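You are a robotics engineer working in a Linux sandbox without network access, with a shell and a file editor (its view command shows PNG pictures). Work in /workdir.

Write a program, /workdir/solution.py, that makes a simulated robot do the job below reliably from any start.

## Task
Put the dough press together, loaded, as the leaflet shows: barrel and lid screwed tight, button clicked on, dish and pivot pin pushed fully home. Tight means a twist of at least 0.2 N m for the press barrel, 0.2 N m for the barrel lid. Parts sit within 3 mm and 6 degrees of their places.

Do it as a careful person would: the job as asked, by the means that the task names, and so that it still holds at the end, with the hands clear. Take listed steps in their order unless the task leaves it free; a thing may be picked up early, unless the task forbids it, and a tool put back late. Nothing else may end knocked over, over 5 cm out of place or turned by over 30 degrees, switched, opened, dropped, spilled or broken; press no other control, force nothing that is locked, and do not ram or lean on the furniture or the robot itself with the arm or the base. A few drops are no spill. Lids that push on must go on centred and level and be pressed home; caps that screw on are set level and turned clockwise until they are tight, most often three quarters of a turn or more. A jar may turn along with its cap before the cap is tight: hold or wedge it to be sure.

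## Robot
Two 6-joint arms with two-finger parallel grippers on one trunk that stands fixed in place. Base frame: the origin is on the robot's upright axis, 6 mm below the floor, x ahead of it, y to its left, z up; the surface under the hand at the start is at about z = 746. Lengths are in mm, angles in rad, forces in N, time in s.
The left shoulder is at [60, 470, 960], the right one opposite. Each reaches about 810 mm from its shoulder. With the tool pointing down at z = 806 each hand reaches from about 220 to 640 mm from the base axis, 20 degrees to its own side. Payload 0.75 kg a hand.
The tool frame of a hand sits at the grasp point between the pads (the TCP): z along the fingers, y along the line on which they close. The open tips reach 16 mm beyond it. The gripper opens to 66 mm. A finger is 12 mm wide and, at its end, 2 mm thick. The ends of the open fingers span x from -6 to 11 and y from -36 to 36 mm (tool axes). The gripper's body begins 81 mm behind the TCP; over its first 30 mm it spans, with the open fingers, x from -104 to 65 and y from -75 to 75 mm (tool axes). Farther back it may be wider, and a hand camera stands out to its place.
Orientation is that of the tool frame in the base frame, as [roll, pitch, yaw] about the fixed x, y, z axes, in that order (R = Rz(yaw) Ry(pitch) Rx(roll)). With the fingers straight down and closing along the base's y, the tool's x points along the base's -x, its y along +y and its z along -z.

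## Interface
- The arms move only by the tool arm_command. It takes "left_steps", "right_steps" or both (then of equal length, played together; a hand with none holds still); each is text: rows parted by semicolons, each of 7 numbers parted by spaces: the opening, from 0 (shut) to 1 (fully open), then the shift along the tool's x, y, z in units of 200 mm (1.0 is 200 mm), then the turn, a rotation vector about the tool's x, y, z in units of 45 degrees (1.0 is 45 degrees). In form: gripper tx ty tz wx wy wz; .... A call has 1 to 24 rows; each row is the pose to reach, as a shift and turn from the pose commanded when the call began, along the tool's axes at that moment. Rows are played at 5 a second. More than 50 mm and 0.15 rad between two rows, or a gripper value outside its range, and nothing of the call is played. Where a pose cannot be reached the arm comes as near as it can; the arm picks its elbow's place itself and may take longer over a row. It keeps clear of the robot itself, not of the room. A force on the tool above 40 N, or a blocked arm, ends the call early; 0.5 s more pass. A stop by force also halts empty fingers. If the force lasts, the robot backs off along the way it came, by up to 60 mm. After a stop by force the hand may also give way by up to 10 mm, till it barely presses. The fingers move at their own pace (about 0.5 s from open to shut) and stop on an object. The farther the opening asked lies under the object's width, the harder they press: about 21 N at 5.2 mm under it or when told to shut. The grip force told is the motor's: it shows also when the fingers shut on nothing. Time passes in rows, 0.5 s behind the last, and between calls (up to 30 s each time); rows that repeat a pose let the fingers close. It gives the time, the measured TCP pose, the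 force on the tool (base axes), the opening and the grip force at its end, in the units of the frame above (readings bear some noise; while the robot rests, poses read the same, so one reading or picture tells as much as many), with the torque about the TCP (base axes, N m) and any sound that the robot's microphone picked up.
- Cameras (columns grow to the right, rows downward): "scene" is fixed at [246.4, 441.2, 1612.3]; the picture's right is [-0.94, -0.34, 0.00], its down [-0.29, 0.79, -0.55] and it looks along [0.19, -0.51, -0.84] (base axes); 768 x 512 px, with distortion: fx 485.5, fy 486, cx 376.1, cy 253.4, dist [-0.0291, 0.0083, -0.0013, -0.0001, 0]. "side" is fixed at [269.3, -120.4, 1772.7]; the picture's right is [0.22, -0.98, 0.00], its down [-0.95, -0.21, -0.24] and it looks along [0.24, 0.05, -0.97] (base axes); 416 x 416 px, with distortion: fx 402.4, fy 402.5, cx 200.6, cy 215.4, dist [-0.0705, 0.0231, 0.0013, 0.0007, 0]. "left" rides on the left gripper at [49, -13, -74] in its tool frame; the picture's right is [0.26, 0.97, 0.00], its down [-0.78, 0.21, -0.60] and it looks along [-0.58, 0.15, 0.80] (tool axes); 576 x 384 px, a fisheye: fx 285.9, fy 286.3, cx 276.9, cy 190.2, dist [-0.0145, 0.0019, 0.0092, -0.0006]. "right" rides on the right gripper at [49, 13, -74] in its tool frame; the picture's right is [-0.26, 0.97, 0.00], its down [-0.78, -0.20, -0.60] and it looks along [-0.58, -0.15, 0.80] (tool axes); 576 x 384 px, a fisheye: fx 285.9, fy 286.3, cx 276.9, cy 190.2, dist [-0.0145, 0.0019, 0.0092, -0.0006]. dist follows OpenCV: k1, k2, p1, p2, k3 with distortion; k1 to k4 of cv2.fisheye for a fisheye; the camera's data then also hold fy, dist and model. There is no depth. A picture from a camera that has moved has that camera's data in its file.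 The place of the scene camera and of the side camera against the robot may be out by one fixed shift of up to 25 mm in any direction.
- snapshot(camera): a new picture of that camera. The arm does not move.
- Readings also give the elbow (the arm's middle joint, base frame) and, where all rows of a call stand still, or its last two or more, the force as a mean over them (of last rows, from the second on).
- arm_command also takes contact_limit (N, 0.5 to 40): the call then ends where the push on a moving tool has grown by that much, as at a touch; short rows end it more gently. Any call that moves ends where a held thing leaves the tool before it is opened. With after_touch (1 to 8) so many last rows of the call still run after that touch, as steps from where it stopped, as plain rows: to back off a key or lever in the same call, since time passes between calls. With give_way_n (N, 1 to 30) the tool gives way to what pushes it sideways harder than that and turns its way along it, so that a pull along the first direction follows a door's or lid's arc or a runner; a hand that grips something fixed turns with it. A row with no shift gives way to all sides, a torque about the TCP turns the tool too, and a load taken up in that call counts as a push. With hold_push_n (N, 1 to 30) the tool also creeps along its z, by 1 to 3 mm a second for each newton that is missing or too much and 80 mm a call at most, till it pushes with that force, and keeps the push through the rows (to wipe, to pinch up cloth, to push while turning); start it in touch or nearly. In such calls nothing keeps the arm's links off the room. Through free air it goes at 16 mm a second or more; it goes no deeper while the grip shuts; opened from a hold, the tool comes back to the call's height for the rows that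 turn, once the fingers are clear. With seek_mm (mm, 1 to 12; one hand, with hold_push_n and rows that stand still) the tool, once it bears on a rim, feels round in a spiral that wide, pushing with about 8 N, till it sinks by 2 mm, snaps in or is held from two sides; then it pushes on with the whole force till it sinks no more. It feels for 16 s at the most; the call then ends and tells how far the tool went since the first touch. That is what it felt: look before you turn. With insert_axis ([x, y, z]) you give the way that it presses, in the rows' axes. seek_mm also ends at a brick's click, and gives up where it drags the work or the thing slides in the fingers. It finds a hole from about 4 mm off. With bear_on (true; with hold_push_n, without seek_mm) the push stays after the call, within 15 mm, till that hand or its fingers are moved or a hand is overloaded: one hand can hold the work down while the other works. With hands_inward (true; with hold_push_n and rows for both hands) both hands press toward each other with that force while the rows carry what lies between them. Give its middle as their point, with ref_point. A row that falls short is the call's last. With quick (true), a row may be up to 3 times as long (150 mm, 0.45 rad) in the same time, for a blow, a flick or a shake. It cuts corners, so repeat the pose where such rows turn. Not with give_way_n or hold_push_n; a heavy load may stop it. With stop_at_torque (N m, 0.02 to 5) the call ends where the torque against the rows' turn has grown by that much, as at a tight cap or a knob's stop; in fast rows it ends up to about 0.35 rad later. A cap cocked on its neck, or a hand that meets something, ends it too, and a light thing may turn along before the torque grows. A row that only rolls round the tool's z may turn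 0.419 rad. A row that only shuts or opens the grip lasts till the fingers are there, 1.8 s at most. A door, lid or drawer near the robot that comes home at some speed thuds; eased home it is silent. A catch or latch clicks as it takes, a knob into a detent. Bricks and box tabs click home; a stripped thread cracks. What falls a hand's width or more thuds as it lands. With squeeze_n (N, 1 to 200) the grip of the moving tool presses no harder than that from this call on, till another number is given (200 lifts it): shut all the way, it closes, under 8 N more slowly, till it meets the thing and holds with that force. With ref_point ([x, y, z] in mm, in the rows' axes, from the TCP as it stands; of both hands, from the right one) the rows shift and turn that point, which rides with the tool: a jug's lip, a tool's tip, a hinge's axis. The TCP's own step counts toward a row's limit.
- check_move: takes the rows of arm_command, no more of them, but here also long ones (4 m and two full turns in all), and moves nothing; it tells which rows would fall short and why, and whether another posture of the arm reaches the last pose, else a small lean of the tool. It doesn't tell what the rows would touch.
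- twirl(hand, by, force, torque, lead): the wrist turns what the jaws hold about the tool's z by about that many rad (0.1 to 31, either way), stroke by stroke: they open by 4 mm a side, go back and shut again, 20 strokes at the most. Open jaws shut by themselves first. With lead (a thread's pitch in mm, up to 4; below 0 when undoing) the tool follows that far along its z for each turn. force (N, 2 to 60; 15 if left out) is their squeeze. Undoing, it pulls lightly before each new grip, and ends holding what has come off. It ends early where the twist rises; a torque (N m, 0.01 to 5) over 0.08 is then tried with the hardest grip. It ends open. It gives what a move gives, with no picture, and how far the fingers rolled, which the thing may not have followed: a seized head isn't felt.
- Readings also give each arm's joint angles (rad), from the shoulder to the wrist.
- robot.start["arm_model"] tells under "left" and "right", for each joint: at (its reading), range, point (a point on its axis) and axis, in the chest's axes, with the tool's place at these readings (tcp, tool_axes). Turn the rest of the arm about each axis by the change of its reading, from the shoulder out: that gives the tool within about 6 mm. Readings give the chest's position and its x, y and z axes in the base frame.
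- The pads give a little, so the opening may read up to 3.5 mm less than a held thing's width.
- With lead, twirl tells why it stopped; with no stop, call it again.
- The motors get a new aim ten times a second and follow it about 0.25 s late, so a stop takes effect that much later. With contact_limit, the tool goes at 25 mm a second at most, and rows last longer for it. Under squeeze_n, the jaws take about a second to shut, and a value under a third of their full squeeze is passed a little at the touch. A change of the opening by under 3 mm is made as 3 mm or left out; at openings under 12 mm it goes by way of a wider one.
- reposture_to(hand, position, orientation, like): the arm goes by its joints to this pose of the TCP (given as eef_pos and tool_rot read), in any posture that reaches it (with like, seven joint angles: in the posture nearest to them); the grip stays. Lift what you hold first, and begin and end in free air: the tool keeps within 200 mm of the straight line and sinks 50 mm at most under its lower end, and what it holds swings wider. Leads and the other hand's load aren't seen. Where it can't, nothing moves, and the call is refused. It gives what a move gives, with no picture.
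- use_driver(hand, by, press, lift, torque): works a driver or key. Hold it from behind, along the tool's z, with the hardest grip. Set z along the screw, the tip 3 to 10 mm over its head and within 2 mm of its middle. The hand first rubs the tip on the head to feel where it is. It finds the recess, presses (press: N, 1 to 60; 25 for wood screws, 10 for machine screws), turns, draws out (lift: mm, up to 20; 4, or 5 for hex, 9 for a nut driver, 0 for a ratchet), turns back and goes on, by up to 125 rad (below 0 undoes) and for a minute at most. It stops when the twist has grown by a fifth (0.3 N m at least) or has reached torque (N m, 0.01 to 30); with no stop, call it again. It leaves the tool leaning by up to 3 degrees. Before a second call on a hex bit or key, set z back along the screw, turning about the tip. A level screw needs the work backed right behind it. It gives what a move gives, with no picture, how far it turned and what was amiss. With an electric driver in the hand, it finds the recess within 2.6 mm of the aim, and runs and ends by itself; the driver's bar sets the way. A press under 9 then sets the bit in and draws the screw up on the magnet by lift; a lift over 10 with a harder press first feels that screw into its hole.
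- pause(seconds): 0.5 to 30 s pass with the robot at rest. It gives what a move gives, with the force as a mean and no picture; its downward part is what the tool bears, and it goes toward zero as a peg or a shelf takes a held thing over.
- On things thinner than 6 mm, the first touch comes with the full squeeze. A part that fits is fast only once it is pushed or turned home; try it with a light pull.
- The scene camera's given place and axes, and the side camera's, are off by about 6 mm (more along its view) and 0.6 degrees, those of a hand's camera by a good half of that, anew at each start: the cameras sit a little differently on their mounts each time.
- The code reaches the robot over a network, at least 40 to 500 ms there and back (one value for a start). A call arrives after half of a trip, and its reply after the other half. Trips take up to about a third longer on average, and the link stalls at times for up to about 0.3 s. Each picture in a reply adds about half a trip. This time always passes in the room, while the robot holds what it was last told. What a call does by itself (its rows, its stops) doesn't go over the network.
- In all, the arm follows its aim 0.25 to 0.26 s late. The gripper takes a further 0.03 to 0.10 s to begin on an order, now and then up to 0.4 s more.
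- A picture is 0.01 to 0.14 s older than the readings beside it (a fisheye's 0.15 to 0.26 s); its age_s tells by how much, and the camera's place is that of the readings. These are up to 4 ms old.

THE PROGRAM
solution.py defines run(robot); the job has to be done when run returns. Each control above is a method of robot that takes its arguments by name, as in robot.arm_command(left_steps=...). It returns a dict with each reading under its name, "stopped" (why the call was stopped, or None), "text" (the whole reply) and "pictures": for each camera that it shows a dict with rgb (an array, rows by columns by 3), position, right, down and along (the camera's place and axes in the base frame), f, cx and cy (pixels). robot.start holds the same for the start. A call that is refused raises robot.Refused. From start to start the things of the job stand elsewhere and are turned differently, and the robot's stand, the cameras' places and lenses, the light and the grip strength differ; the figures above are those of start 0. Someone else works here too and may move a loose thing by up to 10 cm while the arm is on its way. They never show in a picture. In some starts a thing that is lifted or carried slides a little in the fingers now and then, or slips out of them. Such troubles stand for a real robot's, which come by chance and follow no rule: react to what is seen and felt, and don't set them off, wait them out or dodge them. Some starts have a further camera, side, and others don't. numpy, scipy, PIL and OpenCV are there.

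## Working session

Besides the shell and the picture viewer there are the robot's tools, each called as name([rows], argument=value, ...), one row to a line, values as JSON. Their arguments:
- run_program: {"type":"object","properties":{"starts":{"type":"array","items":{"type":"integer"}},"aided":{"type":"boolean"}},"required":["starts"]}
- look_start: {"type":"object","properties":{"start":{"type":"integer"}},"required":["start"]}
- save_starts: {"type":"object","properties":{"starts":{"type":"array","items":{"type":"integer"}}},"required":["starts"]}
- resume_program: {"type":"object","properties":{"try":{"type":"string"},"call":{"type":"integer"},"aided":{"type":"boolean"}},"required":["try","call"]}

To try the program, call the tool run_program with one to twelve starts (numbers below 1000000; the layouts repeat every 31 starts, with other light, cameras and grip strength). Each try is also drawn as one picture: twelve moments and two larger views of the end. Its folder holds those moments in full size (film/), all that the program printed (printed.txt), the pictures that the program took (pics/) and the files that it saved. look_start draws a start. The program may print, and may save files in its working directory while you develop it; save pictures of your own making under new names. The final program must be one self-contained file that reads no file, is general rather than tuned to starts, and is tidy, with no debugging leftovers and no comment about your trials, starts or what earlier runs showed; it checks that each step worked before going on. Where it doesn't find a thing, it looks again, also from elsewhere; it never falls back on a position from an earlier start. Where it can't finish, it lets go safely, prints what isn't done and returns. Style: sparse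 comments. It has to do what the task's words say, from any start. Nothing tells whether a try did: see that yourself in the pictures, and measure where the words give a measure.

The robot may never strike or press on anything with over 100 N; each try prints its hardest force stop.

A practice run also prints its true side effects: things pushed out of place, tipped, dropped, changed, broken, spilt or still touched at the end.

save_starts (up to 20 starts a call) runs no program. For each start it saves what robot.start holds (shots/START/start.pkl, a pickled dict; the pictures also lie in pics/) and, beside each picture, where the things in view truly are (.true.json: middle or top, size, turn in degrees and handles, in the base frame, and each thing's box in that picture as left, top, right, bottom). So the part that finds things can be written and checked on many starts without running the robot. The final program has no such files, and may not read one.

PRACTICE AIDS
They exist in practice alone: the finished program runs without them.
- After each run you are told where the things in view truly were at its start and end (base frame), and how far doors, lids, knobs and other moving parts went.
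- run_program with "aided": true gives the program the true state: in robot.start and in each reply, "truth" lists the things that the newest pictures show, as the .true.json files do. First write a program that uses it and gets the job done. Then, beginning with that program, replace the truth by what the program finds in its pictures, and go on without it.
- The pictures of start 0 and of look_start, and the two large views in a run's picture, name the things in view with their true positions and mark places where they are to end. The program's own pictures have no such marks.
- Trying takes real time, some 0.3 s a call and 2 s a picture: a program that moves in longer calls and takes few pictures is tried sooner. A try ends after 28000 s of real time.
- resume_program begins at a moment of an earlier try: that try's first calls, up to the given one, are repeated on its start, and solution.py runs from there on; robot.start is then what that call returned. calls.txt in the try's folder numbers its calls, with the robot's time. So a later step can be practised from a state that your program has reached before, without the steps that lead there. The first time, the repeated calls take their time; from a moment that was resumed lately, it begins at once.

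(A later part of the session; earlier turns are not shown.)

run_program(starts=[127,130,131,132,133,134,135,136,137,138,139,140], aided=true)

```text
start 127: the program ran to its end; ended at 1047 s after 595 calls; force stops 0; side effects: none; picture: runs/070_start127/film.png
truly, at the start (base frame, mm): dough press stand middle [478.0, 78.0, 851.0], turned -113.0 degrees; catch dish middle [317.0, 337.0, 757.0], turned -101.0 degrees; noodle die middle [448.0, 323.0, 756.0], turned 70.0 degrees; dough roll middle [470.0, 469.0, 773.0], turned -81.0 degrees; plunger middle [329.0, 77.0, 777.0], turned -89.0 degrees; press lever middle [635.0, -22.0, 760.0], turned -84.0 degrees; pivot pin middle [533.0, -101.0, 762.0], turned -75.0 degrees; press barrel middle [576.0, 359.0, 777.0], turned 70.0 degrees; barrel lid middle [411.0, -94.0, 758.0], turned 22.0 degrees; thrust button middle [340.0, -27.0, 757.0], turned 124.0 degrees; pin cradle middle [531.0, -103.0, 756.0], turned -74.0 degrees; pink tray middle [458.0, -396.0, 763.0], turned -83.0 degrees; dough saucer middle [470.0, 469.0, 755.0], turned -81.0 degrees; blue tiffin tin middle [644.0, -279.0, 769.0], turned 7.0 degrees
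truly, at the end (base frame, mm): dough press stand middle [387.0, 63.0, 851.0], turned -89.0 degrees; catch dish middle [370.0, 84.0, 772.0], turned -89.0 degrees; noodle die middle [392.0, 86.0, 821.0], turned -179.0 degrees; dough roll middle [393.0, 88.0, 847.0], turned -137.0 degrees; plunger middle [392.0, 86.0, 895.0], turned -89.0 degrees; press lever middle [392.0, 102.0, 940.0], turned -89.0 degrees; pivot pin middle [387.0, 15.0, 942.0], turned -89.0 degrees; press barrel middle [392.0, 86.0, 849.0], turned 31.0 degrees; barrel lid middle [392.0, 86.0, 890.0], turned 24.0 degrees; thrust button middle [392.0, 86.0, 924.0], turned 140.0 degrees; dough saucer middle [470.0, 469.0, 755.0], turned -81.0 degrees; pink tray middle [458.0, -396.0, 763.0], turned -83.0 degrees; folded teal t-shirt middle [431.0, 698.0, 778.0]; folded grey t-shirt middle [426.0, 691.0, 758.0]; tiffin lid middle [662.0, -438.0, 762.0], turned -83.0 degrees; blue tiffin tin middle [644.0, -279.0, 769.0], turned 7.0 degrees

start 130: the program ran to its end; ended at 1172 s after 596 calls; force stops 0; side effects: none; picture: runs/070_start130/film.png
truly, at the start (base frame, mm): dough press stand middle [546.0, 27.0, 844.0], turned -85.0 degrees; catch dish middle [291.0, 255.0, 749.0], turned 170.0 degrees; noodle die middle [402.0, 37.0, 748.0], turned -41.0 degrees; dough roll middle [423.0, 233.0, 766.0], turned -104.0 degrees; plunger middle [291.0, -33.0, 769.0], turned -118.0 degrees; press lever middle [516.0, -252.0, 752.0], turned -76.0 degrees; pivot pin middle [314.0, -253.0, 755.0], turned -89.0 degrees; press barrel middle [270.0, 64.0, 769.0], turned 158.0 degrees; barrel lid middle [398.0, -176.0, 750.0], turned -109.0 degrees; thrust button middle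 [289.0, -144.0, 749.0], turned 148.0 degrees; pin cradle middle [312.0, -254.0, 749.0], turned -88.0 degrees; dough saucer middle [423.0, 233.0, 747.0], turned -104.0 degrees
truly, at the end (base frame, mm): dough press stand middle [398.0, 39.0, 844.0], turned -45.0 degrees; catch dish middle [371.0, 44.0, 764.0], turned -45.0 degrees; noodle die middle [386.0, 59.0, 813.0], turned -165.0 degrees; dough roll middle [384.0, 60.0, 839.0], turned -135.0 degrees; plunger middle [386.0, 59.0, 887.0], turned -89.0 degrees; press lever middle [376.0, 70.0, 932.0], turned -45.0 degrees; pivot pin middle [433.0, 4.0, 934.0], turned -45.0 degrees; press barrel middle [386.0, 59.0, 841.0], turned -154.0 degrees; barrel lid middle [386.0, 59.0, 883.0], turned -32.0 degrees; thrust button middle [386.0, 59.0, 916.0], turned 162.0 degrees; folded teal t-shirt middle [459.0, 478.0, 770.0]; folded grey t-shirt middle [453.0, 472.0, 750.0]; blue tiffin tin middle [499.0, -521.0, 762.0], turned -3.0 degrees; pink tray middle [295.0, -605.0, 756.0], turned -93.0 degrees; pin cradle middle [312.0, -255.0, 749.0], turned -88.0 degrees; dough saucer middle [423.0, 233.0, 747.0], turned -104.0 degrees

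start 131: the program ran to its end; ended at 1463 s after 667 calls; force stops 0; side effects: none; picture: runs/070_start131/film.png
truly, at the start (base frame, mm): dough press stand middle [534.0, 44.0, 840.0], turned -85.0 degrees; catch dish middle [593.0, 223.0, 745.0], turned 78.0 degrees; noodle die middle [433.0, 396.0, 744.0], turned 160.0 degrees; dough roll middle [538.0, 339.0, 762.0], turned -104.0 degrees; plunger middle [392.0, -204.0, 765.0], turned 142.0 degrees; press lever middle [665.0, -58.0, 748.0], turned -100.0 degrees; pivot pin middle [499.0, -113.0, 751.0], turned -122.0 degrees; press barrel middle [385.0, 115.0, 765.0], turned -130.0 degrees; barrel lid middle [376.0, -79.0, 746.0], turned -21.0 degrees; thrust button middle [667.0, 115.0, 745.0], turned -60.0 degrees; pin cradle middle [496.0, -112.0, 745.0], turned -121.0 degrees; dough saucer middle [538.0, 339.0, 743.0], turned -104.0 degrees
truly, at the end (base frame, mm): dough press stand middle [424.0, 28.0, 840.0], turned -55.0 degrees; catch dish middle [397.0, 38.0, 760.0], turned 125.0 degrees; noodle die middle [415.0, 50.0, 809.0], turned -10.0 degrees; dough roll middle [416.0, 49.0, 836.0], turned -135.0 degrees; plunger middle [416.0, 50.0, 884.0], turned 90.0 degrees; press lever middle [407.0, 63.0, 929.0], turned -55.0 degrees; pivot pin middle [453.0, -12.0, 930.0], turned -55.0 degrees; press barrel middle [415.0, 50.0, 837.0], turned 54.0 degrees; barrel lid middle [415.0, 50.0, 879.0], turned -24.0 degrees; thrust button middle [415.0, 50.0, 912.0], turned -39.0 degrees; pink tray middle [427.0, -505.0, 752.0], turned -92.0 degrees; dough saucer middle [538.0, 339.0, 743.0], turned -104.0 degrees; folded teal t-shirt middle [564.0, 581.0, 766.0]; folded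 grey t-shirt middle [558.0, 575.0, 746.0]; blue tiffin tin middle [629.0, -417.0, 758.0], turned -2.0 degrees; tiffin lid middle [623.0, -577.0, 751.0], turned -92.0 degrees

start 132: the program ran to its end; ended at 1455 s after 736 calls; force stops 0; side effects: none; picture: runs/070_start132/film.png
truly, at the start (base frame, mm): dough press stand middle [545.0, 44.0, 849.0], turned 153.0 degrees; catch dish middle [327.0, 313.0, 754.0], turned 1.0 degrees; noodle die middle [421.0, 278.0, 753.0], turned -79.0 degrees; dough roll middle [529.0, 256.0, 771.0], turned -91.0 degrees; plunger middle [340.0, -2.0, 774.0], turned 77.0 degrees; press lever middle [535.0, -233.0, 757.0], turned -93.0 degrees; pivot pin middle [465.0, -274.0, 760.0], turned -97.0 degrees; press barrel middle [358.0, 126.0, 775.0], turned 34.0 degrees; barrel lid middle [379.0, -239.0, 755.0], turned 7.0 degrees; thrust button middle [421.0, -116.0, 754.0], turned 70.0 degrees; pin cradle middle [463.0, -275.0, 754.0], turned -95.0 degrees; dough saucer middle [529.0, 256.0, 752.0], turned -91.0 degrees
truly, at the end (base frame, mm): dough press stand middle [385.0, 1.0, 849.0], turned -74.0 degrees; catch dish middle [362.0, 19.0, 769.0], turned 106.0 degrees; noodle die middle [383.0, 24.0, 818.0], turned -13.0 degrees; dough roll middle [381.0, 24.0, 845.0], turned -137.0 degrees; plunger middle [383.0, 24.0, 893.0], turned 94.0 degrees; press lever middle [380.0, 39.0, 938.0], turned -74.0 degrees; pivot pin middle [398.0, -46.0, 939.0], turned -74.0 degrees; press barrel middle [383.0, 24.0, 846.0], turned 53.0 degrees; barrel lid middle [383.0, 24.0, 888.0], turned -105.0 degrees; thrust button middle [383.0, 24.0, 921.0], turned 67.0 degrees; pink tray middle [358.0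, -576.0, 761.0], turned -96.0 degrees; folded teal t-shirt middle [564.0, 500.0, 775.0]; folded grey t-shirt middle [558.0, 494.0, 755.0]; pin cradle middle [462.0, -275.0, 754.0], turned -96.0 degrees; blue tiffin tin middle [564.0, -501.0, 767.0], turned -6.0 degrees; dough saucer middle [529.0, 256.0, 752.0], turned -91.0 degrees

start 133: the program ran to its end; ended at 1044 s after 567 calls; force stops 0; side effects: none; picture: runs/070_start133/film.png
truly, at the start (base frame, mm): dough press stand middle [381.0, 22.0, 851.0], turned 172.0 degrees; catch dish middle [409.0, 331.0, 757.0], turned -169.0 degrees; noodle die middle [599.0, 169.0, 755.0], turned 66.0 degrees; dough roll middle [591.0, 318.0, 773.0], turned -84.0 degrees; plunger middle [356.0, 188.0, 777.0], turned -16.0 degrees; press lever middle [595.0, -128.0, 759.0], turned -120.0 degrees; pivot pin middle [478.0, -204.0, 762.0], turned -111.0 degrees; press barrel middle [633.0, 43.0, 777.0], turned 106.0 degrees; barrel lid middle [328.0, -188.0, 758.0], turned -174.0 degrees; thrust button middle [439.0, 185.0, 756.0], turned -92.0 degrees; pin cradle middle [475.0, -204.0, 756.0], turned -110.0 degrees; dough saucer middle [591.0, 318.0, 755.0], turned -84.0 degrees
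truly, at the end (base frame, mm): dough press stand middle [361.0, -43.0, 851.0], turned -98.0 degrees; catch dish middle [348.0, -20.0, 772.0], turned -98.0 degrees; noodle die middle [370.0, -22.0, 820.0], turned 52.0 degrees; dough roll middle [372.0, -23.0, 847.0], turned -131.0 degrees; plunger middle [370.0, -22.0, 895.0], turned 17.0 degrees; press lever middle [373.0, -7.0, 940.0], turned -98.0 degrees; pivot pin middle [353.0, -92.0, 941.0], turned -98.0 degrees; press barrel middle [370.0, -22.0, 848.0], turned 58.0 degrees; barrel lid middle [370.0, -22.0, 890.0], turned 87.0 degrees; thrust button middle [370.0, -22.0, 924.0], turned -147.0 degrees; pink tray middle [408.0, -512.0, 763.0], turned -89.0 degrees; folded teal t-shirt middle [484.0, 580.0, 778.0]; folded grey t-shirt middle [478.0, 574.0, 758.0]; blue tiffin tin middle [604.0, -413.0, 769.0], turned 1.0 degrees; pin cradle middle [474.0, -205.0, 756.0], turned -111.0 degrees; dough saucer middle [591.0, 318.0, 755.0], turned -84.0 degrees

start 134: the program ran to its end; ended at 653 s after 331 calls; force stops 4, the hardest at 40 N; side effects: none; picture: runs/070_start134/film.png
truly, at the start (base frame, mm): dough press stand middle [464.0, 6.0, 851.0], turned -93.0 degrees; catch dish middle [316.0, 68.0, 757.0], turned -69.0 degrees; noodle die middle [386.0, 222.0, 756.0], turned -91.0 degrees; dough roll middle [584.0, 285.0, 773.0], turned -94.0 degrees; plunger middle [325.0, -126.0, 777.0], turned 132.0 degrees; press lever middle [581.0, -217.0, 760.0], turned -72.0 degrees; pivot pin middle [359.0, -238.0, 762.0], turned -62.0 degrees; press barrel middle [507.0, 166.0, 777.0], turned -61.0 degrees; barrel lid middle [473.0, -182.0, 758.0], turned -94.0 degrees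; thrust button middle [587.0, 164.0, 757.0], turned -128.0 degrees; pin cradle middle [357.0, -241.0, 756.0], turned -61.0 degrees; dough saucer middle [584.0, 285.0, 755.0], turned -94.0 degrees; leaflet middle [762.0, 77.0, 881.0], turned -94.0 degrees
truly, at the end (base frame, mm): dough press stand middle [353.0, -48.0, 851.0], turned -62.0 degrees; catch dish middle [328.0, -36.0, 772.0], turned -62.0 degrees; noodle die middle [347.0, -26.0, 821.0], turned 126.0 degrees; dough roll middle [584.0, 285.0, 773.0], turned -94.0 degrees; plunger middle [295.0, -147.0, 777.0], turned 146.0 degrees; press lever middle [581.0, -217.0, 760.0], turned -72.0 degrees; pivot pin middle [359.0, -238.0, 762.0], turned -62.0 degrees; press barrel middle [347.0, -26.0, 854.0], turned 83.0 degrees; barrel lid middle [473.0, -182.0, 758.0], turned -94.0 degrees; thrust button middle [587.0, 164.0, 757.0], turned -128.0 degrees; folded teal t-shirt middle [499.0, 523.0, 778.0]; pink tray middle [339.0, -560.0, 763.0], turned -93.0 degrees; folded grey t-shirt middle [493.0, 517.0, 758.0]; blue tiffin tin middle [542.0, -476.0, 769.0], turned -3.0 degrees; pin cradle middle [357.0, -241.0, 756.0], turned -61.0 degrees; tiffin lid middle [533.0, -636.0, 762.0], turned -93.0 degrees
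Gave up because the stand is not to be seen. Not done: the barrel, the dough, the plunger, the lid, the button, the lever, the pin, the last look at the dish.

start 135: the program ran to its end; ended at 1222 s after 657 calls; force stops 0; side effects: none; picture: runs/070_start135/film.png
truly, at the start (base frame, mm): dough press stand middle [460.0, -56.0, 839.0], turned -92.0 degrees; catch dish middle [303.0, 89.0, 745.0], turned 145.0 degrees; noodle die middle [313.0, -71.0, 744.0], turned 74.0 degrees; dough roll middle [455.0, 232.0, 761.0], turned -100.0 degrees; plunger middle [453.0, 95.0, 765.0], turned -19.0 degrees; press lever middle [602.0, -183.0, 748.0], turned -96.0 degrees; pivot pin middle [423.0, -282.0, 750.0], turned -123.0 degrees; press barrel middle [576.0, 101.0, 765.0], turned 127.0 degrees; barrel lid middle [605.0, -357.0, 746.0], turned -80.0 degrees; thrust button middle [271.0, -285.0, 745.0], turned -155.0 degrees; pin cradle middle [420.0, -282.0, 744.0], turned -122.0 degrees; dough saucer middle [455.0, 232.0, 743.0], turned -100.0 degrees; blue tiffin tin middle [582.0, -500.0, 757.0], turned 2.0 degrees; pink tray middle [388.0, -603.0, 751.0], turned -88.0 degrees; tiffin lid middle [588.0, -660.0, 750.0], turned -88.0 degrees; leaflet middle [762.0, 47.0, 869.0], turned -94.0 degrees
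truly, at the end (base frame, mm): dough press stand middle [397.0, -29.0, 839.0], turned -70.0 degrees; catch dish middle [374.0, -12.0, 760.0], turned -70.0 degrees; noodle die middle [394.0, -6.0, 809.0], turned -176.0 degrees; dough roll middle [395.0, -6.0, 836.0], turned -128.0 degrees; plunger middle [395.0, -6.0, 884.0], turned -19.0 degrees; press lever middle [390.0, 9.0, 929.0], turned -70.0 degrees; pivot pin middle [414.0, -76.0, 929.0], turned -71.0 degrees; press barrel middle [394.0, -6.0, 837.0], turned 79.0 degrees; barrel lid middle [394.0, -6.0, 878.0], turned -123.0 degrees; thrust button middle [395.0, -6.0, 913.0], turned 132.0 degrees; folded teal t-shirt middle [446.0, 491.0, 766.0]; folded grey t-shirt middle [441.0, 484.0, 746.0]; pin cradle middle [420.0, -282.0, 744.0], turned -122.0 degrees; pink tray middle [388.0, -603.0, 751.0], turned -88.0 degrees; blue tiffin tin middle [582.0, -500.0, 757.0], turned 2.0 degrees; dough saucer middle [455.0, 232.0, 743.0], turned -100.0 degrees

start 136: the program ran to its end; ended at 1217 s after 690 calls; force stops 0; side effects: none; picture: runs/070_start136/film.png
truly, at the start (base frame, mm): dough press stand middle [387.0, 135.0, 837.0], turned -178.0 degrees; catch dish middle [261.0, 389.0, 743.0], turned -77.0 degrees; noodle die middle [262.0, 137.0, 742.0], turned -176.0 degrees; dough roll middle [449.0, 292.0, 759.0], turned -70.0 degrees; plunger middle [236.0, 20.0, 763.0], turned 158.0 degrees; press lever middle [513.0, -140.0, 746.0], turned -88.0 degrees; pivot pin middle [394.0, -117.0, 748.0], turned -112.0 degrees; press barrel middle [306.0, 280.0, 763.0], turned -174.0 degrees; barrel lid middle [418.0, -13.0, 744.0], turned 161.0 degrees; thrust button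 middle [205.0, -91.0, 743.0], turned 168.0 degrees; pin cradle middle [391.0, -118.0, 742.0], turned -111.0 degrees; dough saucer middle [449.0, 292.0, 741.0], turned -70.0 degrees; blue tiffin tin middle [514.0, -408.0, 755.0], turned 2.0 degrees; leaflet middle [675.0, 181.0, 867.0], turned -102.0 degrees
truly, at the end (base frame, mm): dough press stand middle [401.0, 64.0, 837.0], turned -112.0 degrees; catch dish middle [393.0, 90.0, 758.0], turned 67.0 degrees; noodle die middle [414.0, 82.0, 807.0], turned -127.0 degrees; dough roll middle [414.0, 85.0, 834.0], turned -123.0 degrees; plunger middle [414.0, 82.0, 882.0], turned -71.0 degrees; press lever middle [420.0, 96.0, 929.0], turned -112.0 degrees; pivot pin middle [382.0, 18.0, 928.0], turned -113.0 degrees; press barrel middle [414.0, 82.0, 835.0], turned 55.0 degrees; barrel lid middle [414.0, 82.0, 877.0], turned 57.0 degrees; thrust button middle [414.0, 82.0, 912.0], turned 41.0 degrees; pink tray middle [320.0, -511.0, 749.0], turned -88.0 degrees; folded teal t-shirt middle [374.0, 583.0, 764.0]; folded grey t-shirt middle [369.0, 576.0, 744.0]; blue tiffin tin middle [514.0, -408.0, 755.0], turned 2.0 degrees; dough saucer middle [449.0, 292.0, 741.0], turned -70.0 degrees; tiffin lid middle [520.0, -568.0, 748.0], turned -88.0 degrees

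start 137: the program ran to its end; ended at 1180 s after 652 calls; force stops 0; side effects: none; picture: runs/070_start137/film.png
truly, at the start (base frame, mm): dough press stand middle [548.0, -45.0, 852.0], turned -103.0 degrees; catch dish middle [423.0, 121.0, 757.0], turned -5.0 degrees; noodle die middle [336.0, 7.0, 756.0], turned -132.0 degrees; dough roll middle [603.0, 216.0, 774.0], turned -116.0 degrees; plunger middle [367.0, -90.0, 777.0], turned -65.0 degrees; press lever middle [677.0, -274.0, 760.0], turned -92.0 degrees; pivot pin middle [539.0, -270.0, 763.0], turned -129.0 degrees; press barrel middle [691.0, -68.0, 778.0], turned -144.0 degrees; barrel lid middle [383.0, -186.0, 759.0], turned -18.0 degrees; thrust button middle [490.0, -175.0, 757.0], turned -102.0 degrees; pin cradle middle [536.0, -270.0, 757.0], turned -127.0 degrees; blue tiffin tin middle [575.0, -525.0, 770.0], turned -6.0 degrees; pink tray middle [368.0, -599.0, 764.0], turned -96.0 degrees; dough saucer middle [603.0, 216.0, 755.0], turned -116.0 degrees
truly, at the end (base frame, mm): dough press stand middle [413.0, 30.0, 852.0], turned -56.0 degrees; catch dish middle [386.0, 41.0, 772.0], turned 124.0 degrees; noodle die middle [404.0, 52.0, 821.0], turned 13.0 degrees; dough roll middle [404.0, 50.0, 848.0], turned -163.0 degrees; plunger middle [405.0, 51.0, 896.0], turned -64.0 degrees; press lever middle [397.0, 65.0, 941.0], turned -56.0 degrees; pivot pin middle [441.0, -11.0, 942.0], turned -56.0 degrees; press barrel middle [405.0, 52.0, 849.0], turned -167.0 degrees; barrel lid middle [405.0, 52.0, 891.0], turned 138.0 degrees; thrust button middle [405.0, 52.0, 925.0], turned -26.0 degrees; pink tray middle [368.0, -599.0, 764.0], turned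 -96.0 degrees; folded teal t-shirt middle [581.0, 475.0, 779.0]; folded grey t-shirt middle [575.0, 469.0, 759.0]; blue tiffin tin middle [575.0, -525.0, 770.0], turned -6.0 degrees; pin cradle middle [537.0, -269.0, 757.0], turned -128.0 degrees; tiffin lid middle [558.0, -684.0, 763.0], turned -96.0 degrees

start 138: the program ran to its end; ended at 1336 s after 639 calls; force stops 0; side effects: none; picture: runs/070_start138/film.png
truly, at the start (base frame, mm): dough press stand middle [434.0, -93.0, 848.0], turned 58.0 degrees; catch dish middle [362.0, 294.0, 753.0], turned 49.0 degrees; noodle die middle [370.0, 180.0, 752.0], turned 137.0 degrees; dough roll middle [495.0, 236.0, 770.0], turned -81.0 degrees; plunger middle [280.0, -125.0, 773.0], turned 37.0 degrees; press lever middle [606.0, -167.0, 756.0], turned -70.0 degrees; pivot pin middle [460.0, -293.0, 759.0], turned -112.0 degrees; press barrel middle [524.0, 100.0, 773.0], turned 98.0 degrees; barrel lid middle [320.0, -282.0, 754.0], turned 152.0 degrees; thrust button middle [260.0, 4.0, 753.0], turned 119.0 degrees; pin cradle middle [457.0, -293.0, 753.0], turned -111.0 degrees; dough saucer middle [495.0, 236.0, 751.0], turned -81.0 degrees; blue tiffin tin middle [581.0, -486.0, 766.0], turned 1.0 degrees; pink tray middle [385.0, -586.0, 760.0], turned -89.0 degrees
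truly, at the end (base frame, mm): dough press stand middle [432.0, 66.0, 848.0], turned -55.0 degrees; catch dish middle [405.0, 75.0, 768.0], turned 125.0 degrees; noodle die middle [423.0, 88.0, 817.0], turned -30.0 degrees; dough roll middle [423.0, 87.0, 843.0], turned -92.0 degrees; plunger middle [423.0, 88.0, 891.0], turned -63.0 degrees; press lever middle [414.0, 101.0, 936.0], turned -55.0 degrees; pivot pin middle [460.0, 26.0, 938.0], turned -55.0 degrees; press barrel middle [423.0, 87.0, 845.0], turned 55.0 degrees; barrel lid middle [423.0, 87.0, 887.0], turned -124.0 degrees; thrust button middle [423.0, 88.0, 920.0], turned -162.0 degrees; folded teal t-shirt middle [459.0, 507.0, 774.0]; folded grey t-shirt middle [454.0, 500.0, 754.0]; pink tray middle [385.0, -586.0, 760.0], turned -89.0 degrees; pin cradle middle [459.0, -292.0, 753.0], turned -113.0 degrees; blue tiffin tin middle [581.0, -486.0, 766.0], turned 1.0 degrees; dough saucer middle [495.0, 236.0, 751.0], turned -81.0 degrees

start 139: the program ran to its end; ended at 1265 s after 663 calls; force stops 0; side effects: none; picture: runs/070_start139/film.png
truly, at the start (base frame, mm): dough press stand middle [544.0, 120.0, 845.0], turned -8.0 degrees; catch dish middle [336.0, 244.0, 750.0], turned -160.0 degrees; noodle die middle [570.0, 264.0, 749.0], turned 106.0 degrees; dough roll middle [472.0, 273.0, 767.0], turned -87.0 degrees; plunger middle [237.0, 67.0, 770.0], turned -16.0 degrees; press lever middle [609.0, -124.0, 753.0], turned -79.0 degrees; pivot pin middle [488.0, -262.0, 756.0], turned -117.0 degrees; press barrel middle [493.0, -48.0, 770.0], turned 129.0 degrees; barrel lid middle [377.0, 30.0, 751.0], turned -82.0 degrees; thrust button middle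 [360.0, 132.0, 750.0], turned 79.0 degrees; dough saucer middle [472.0, 273.0, 748.0], turned -87.0 degrees; folded teal t-shirt middle [436.0, 501.0, 771.0]; folded grey t-shirt middle [431.0, 494.0, 751.0]; pin cradle middle [485.0, -262.0, 750.0], turned -116.0 degrees
truly, at the end (base frame, mm): dough press stand middle [393.0, 30.0, 845.0], turned -28.0 degrees; catch dish middle [365.0, 26.0, 765.0], turned -28.0 degrees; noodle die middle [375.0, 45.0, 814.0], turned 109.0 degrees; dough roll middle [376.0, 44.0, 841.0], turned -112.0 degrees; plunger middle [376.0, 45.0, 889.0], turned 13.0 degrees; press lever middle [362.0, 53.0, 934.0], turned -28.0 degrees; pivot pin middle [436.0, 6.0, 935.0], turned -28.0 degrees; press barrel middle [375.0, 45.0, 842.0], turned -107.0 degrees; barrel lid middle [375.0, 45.0, 884.0], turned -157.0 degrees; thrust button middle [375.0, 45.0, 918.0], turned 168.0 degrees; folded teal t-shirt middle [436.0, 501.0, 771.0]; folded grey t-shirt middle [431.0, 494.0, 751.0]; pink tray middle [379.0, -593.0, 757.0], turned -88.0 degrees; blue tiffin tin middle [573.0, -490.0, 763.0], turned 2.0 degrees; dough saucer middle [472.0, 273.0, 748.0], turned -87.0 degrees; pin cradle middle [489.0, -259.0, 750.0], turned -120.0 degrees

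start 140: the program ran to its end; ended at 1190 s after 618 calls; force stops 0; side effects: none; picture: runs/070_start140/film.png
truly, at the start (base frame, mm): dough press stand middle [477.0, 100.0, 835.0], turned 9.0 degrees; catch dish middle [296.0, 314.0, 740.0], turned 12.0 degrees; noodle die middle [389.0, 244.0, 739.0], turned -63.0 degrees; dough roll middle [420.0, 355.0, 757.0], turned -95.0 degrees; plunger middle [274.0, -68.0, 760.0], turned 57.0 degrees; press lever middle [497.0, -147.0, 743.0], turned -113.0 degrees; pivot pin middle [362.0, -203.0, 746.0], turned -113.0 degrees; press barrel middle [612.0, 277.0, 761.0], turned -125.0 degrees; barrel lid middle [236.0, -186.0, 741.0], turned 17.0 degrees; thrust button middle [237.0, 75.0, 740.0], turned 106.0 degrees; pin cradle middle [359.0, -204.0, 740.0], turned -112.0 degrees; dough saucer middle [420.0, 355.0, 738.0], turned -95.0 degrees; leaflet middle [678.0, -50.0, 864.0], turned -93.0 degrees
truly, at the end (base frame, mm): dough press stand middle [385.0, -6.0, 835.0], turned -39.0 degrees; catch dish middle [359.0, -5.0, 755.0], turned 141.0 degrees; noodle die middle [371.0, 13.0, 804.0], turned 171.0 degrees; dough roll middle [368.0, 12.0, 831.0], turned -111.0 degrees; plunger middle [371.0, 13.0, 879.0], turned 120.0 degrees; press lever middle [359.0, 22.0, 924.0], turned -38.0 degrees; pivot pin middle [424.0, -37.0, 925.0], turned -40.0 degrees; press barrel middle [371.0, 12.0, 832.0], turned 172.0 degrees; barrel lid middle [371.0, 12.0, 874.0], turned -111.0 degrees; thrust button middle [371.0, 13.0, 908.0], turned 7.0 degrees; pink tray middle [295.0, -489.0, 747.0], turned -94.0 degrees; dough saucer middle [420.0, 356.0, 738.0], turned -95.0 degrees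; blue tiffin tin middle [500.0, -409.0, 753.0], turned -4.0 degrees; folded teal t-shirt middle [475.0, 591.0, 761.0]; folded grey t-shirt middle [469.0, 585.0, 741.0]; tiffin lid middle [488.0, -569.0, 746.0], turned -94.0 degrees
```

```bash
cd /workdir; ls runs | tail -15; wc -l src/*; grep -n -E "TROUBLE|STOP|Gave" runs/070_start134/out.txt | head -40
```

```text
069_start123
069_start124
069_start28
070_start127
070_start130
070_start131
070_start132
070_start133
070_start134
070_start135
070_start136
070_start137
070_start138
070_start139
070_start140
   115 src/a_math.py
   215 src/b_solids.py
    40 src/c_hand.py
   222 src/d_track.py
   199 src/e_arm.py
    55 src/f_calibration.py
    90 src/g_parts.py
   113 src/h_bench.py
   112 src/i_sight.py
   155 src/ia_survey.py
   247 src/j_handling.py
   402 src/k_steps.py
   196 src/l_stand.py
    83 src/m_run.py
    81 src/y_debug.py
  2325 total
216:61 STOP stopped in row 6 (left hand): the held thing left the tool; the commanded pose is now the measured one
217:61 TROUBLE Stopped('the left arm stopped: stopped in row 6 (left hand): the held thing left the tool; the commanded pose is now the measured one') place_stand>set_aside>pick>glide>follow>send
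564:281 STOP stopped in row 2 (right hand): the force on the tool passed its limit at 40 N (the readings are from after the stop); the commanded pose is now the measured one
565:281 TROUBLE Stopped('the right arm stopped: stopped in row 2 (right hand): the force on the tool passed its limit at 40 N (the readings are from after the stop); the commanded pose is now the measured one') screw_barrel_on>feed>glide>follow>send
569:285 STOP stopped in row 5 (right hand): the force on the tool passed its limit at 40 N (the readings are from after the stop); the commanded pose is now the measured one
570:285 TROUBLE Stopped('the right arm stopped: stopped in row 5 (right hand): the force on the tool passed its limit at 40 N (the readings are from after the stop); the commanded pose is now the measured one') back_off>put_by>set_down>travel>follow>send
573:288 STOP stopped in row 5 (right hand): the force on the tool passed its limit at 40 N (the readings are from after the stop); the commanded pose is now the measured one
574:288 TROUBLE Stopped('the right arm stopped: stopped in row 5 (right hand): the force on the tool passed its limit at 40 N (the readings are from after the stop); the commanded pose is now the measured one') back_off>put_by>set_down>travel>follow>send
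577:291 STOP stopped in row 5 (right hand): the force on the tool passed its limit at 40 N (the readings are from after the stop); the commanded pose is now the measured one
578:291 TROUBLE Stopped('the right arm stopped: stopped in row 5 (right hand): the force on the tool passed its limit at 40 N (the readings are from after the stop); the commanded pose is now the measured one') back_off>put_by>set_down>travel>follow>send
581:294 STOP stopped in row 17 (right hand): the held thing left the tool; the commanded pose is now the measured one
582:294 TROUBLE Stopped('the right arm stopped: stopped in row 17 (right hand): the held thing left the tool; the commanded pose is now the measured one') back_off>put_by>set_down>travel>follow>send
673:327 TROUBLE Trouble('the stand is not to be seen') take_stock>find_stand
```

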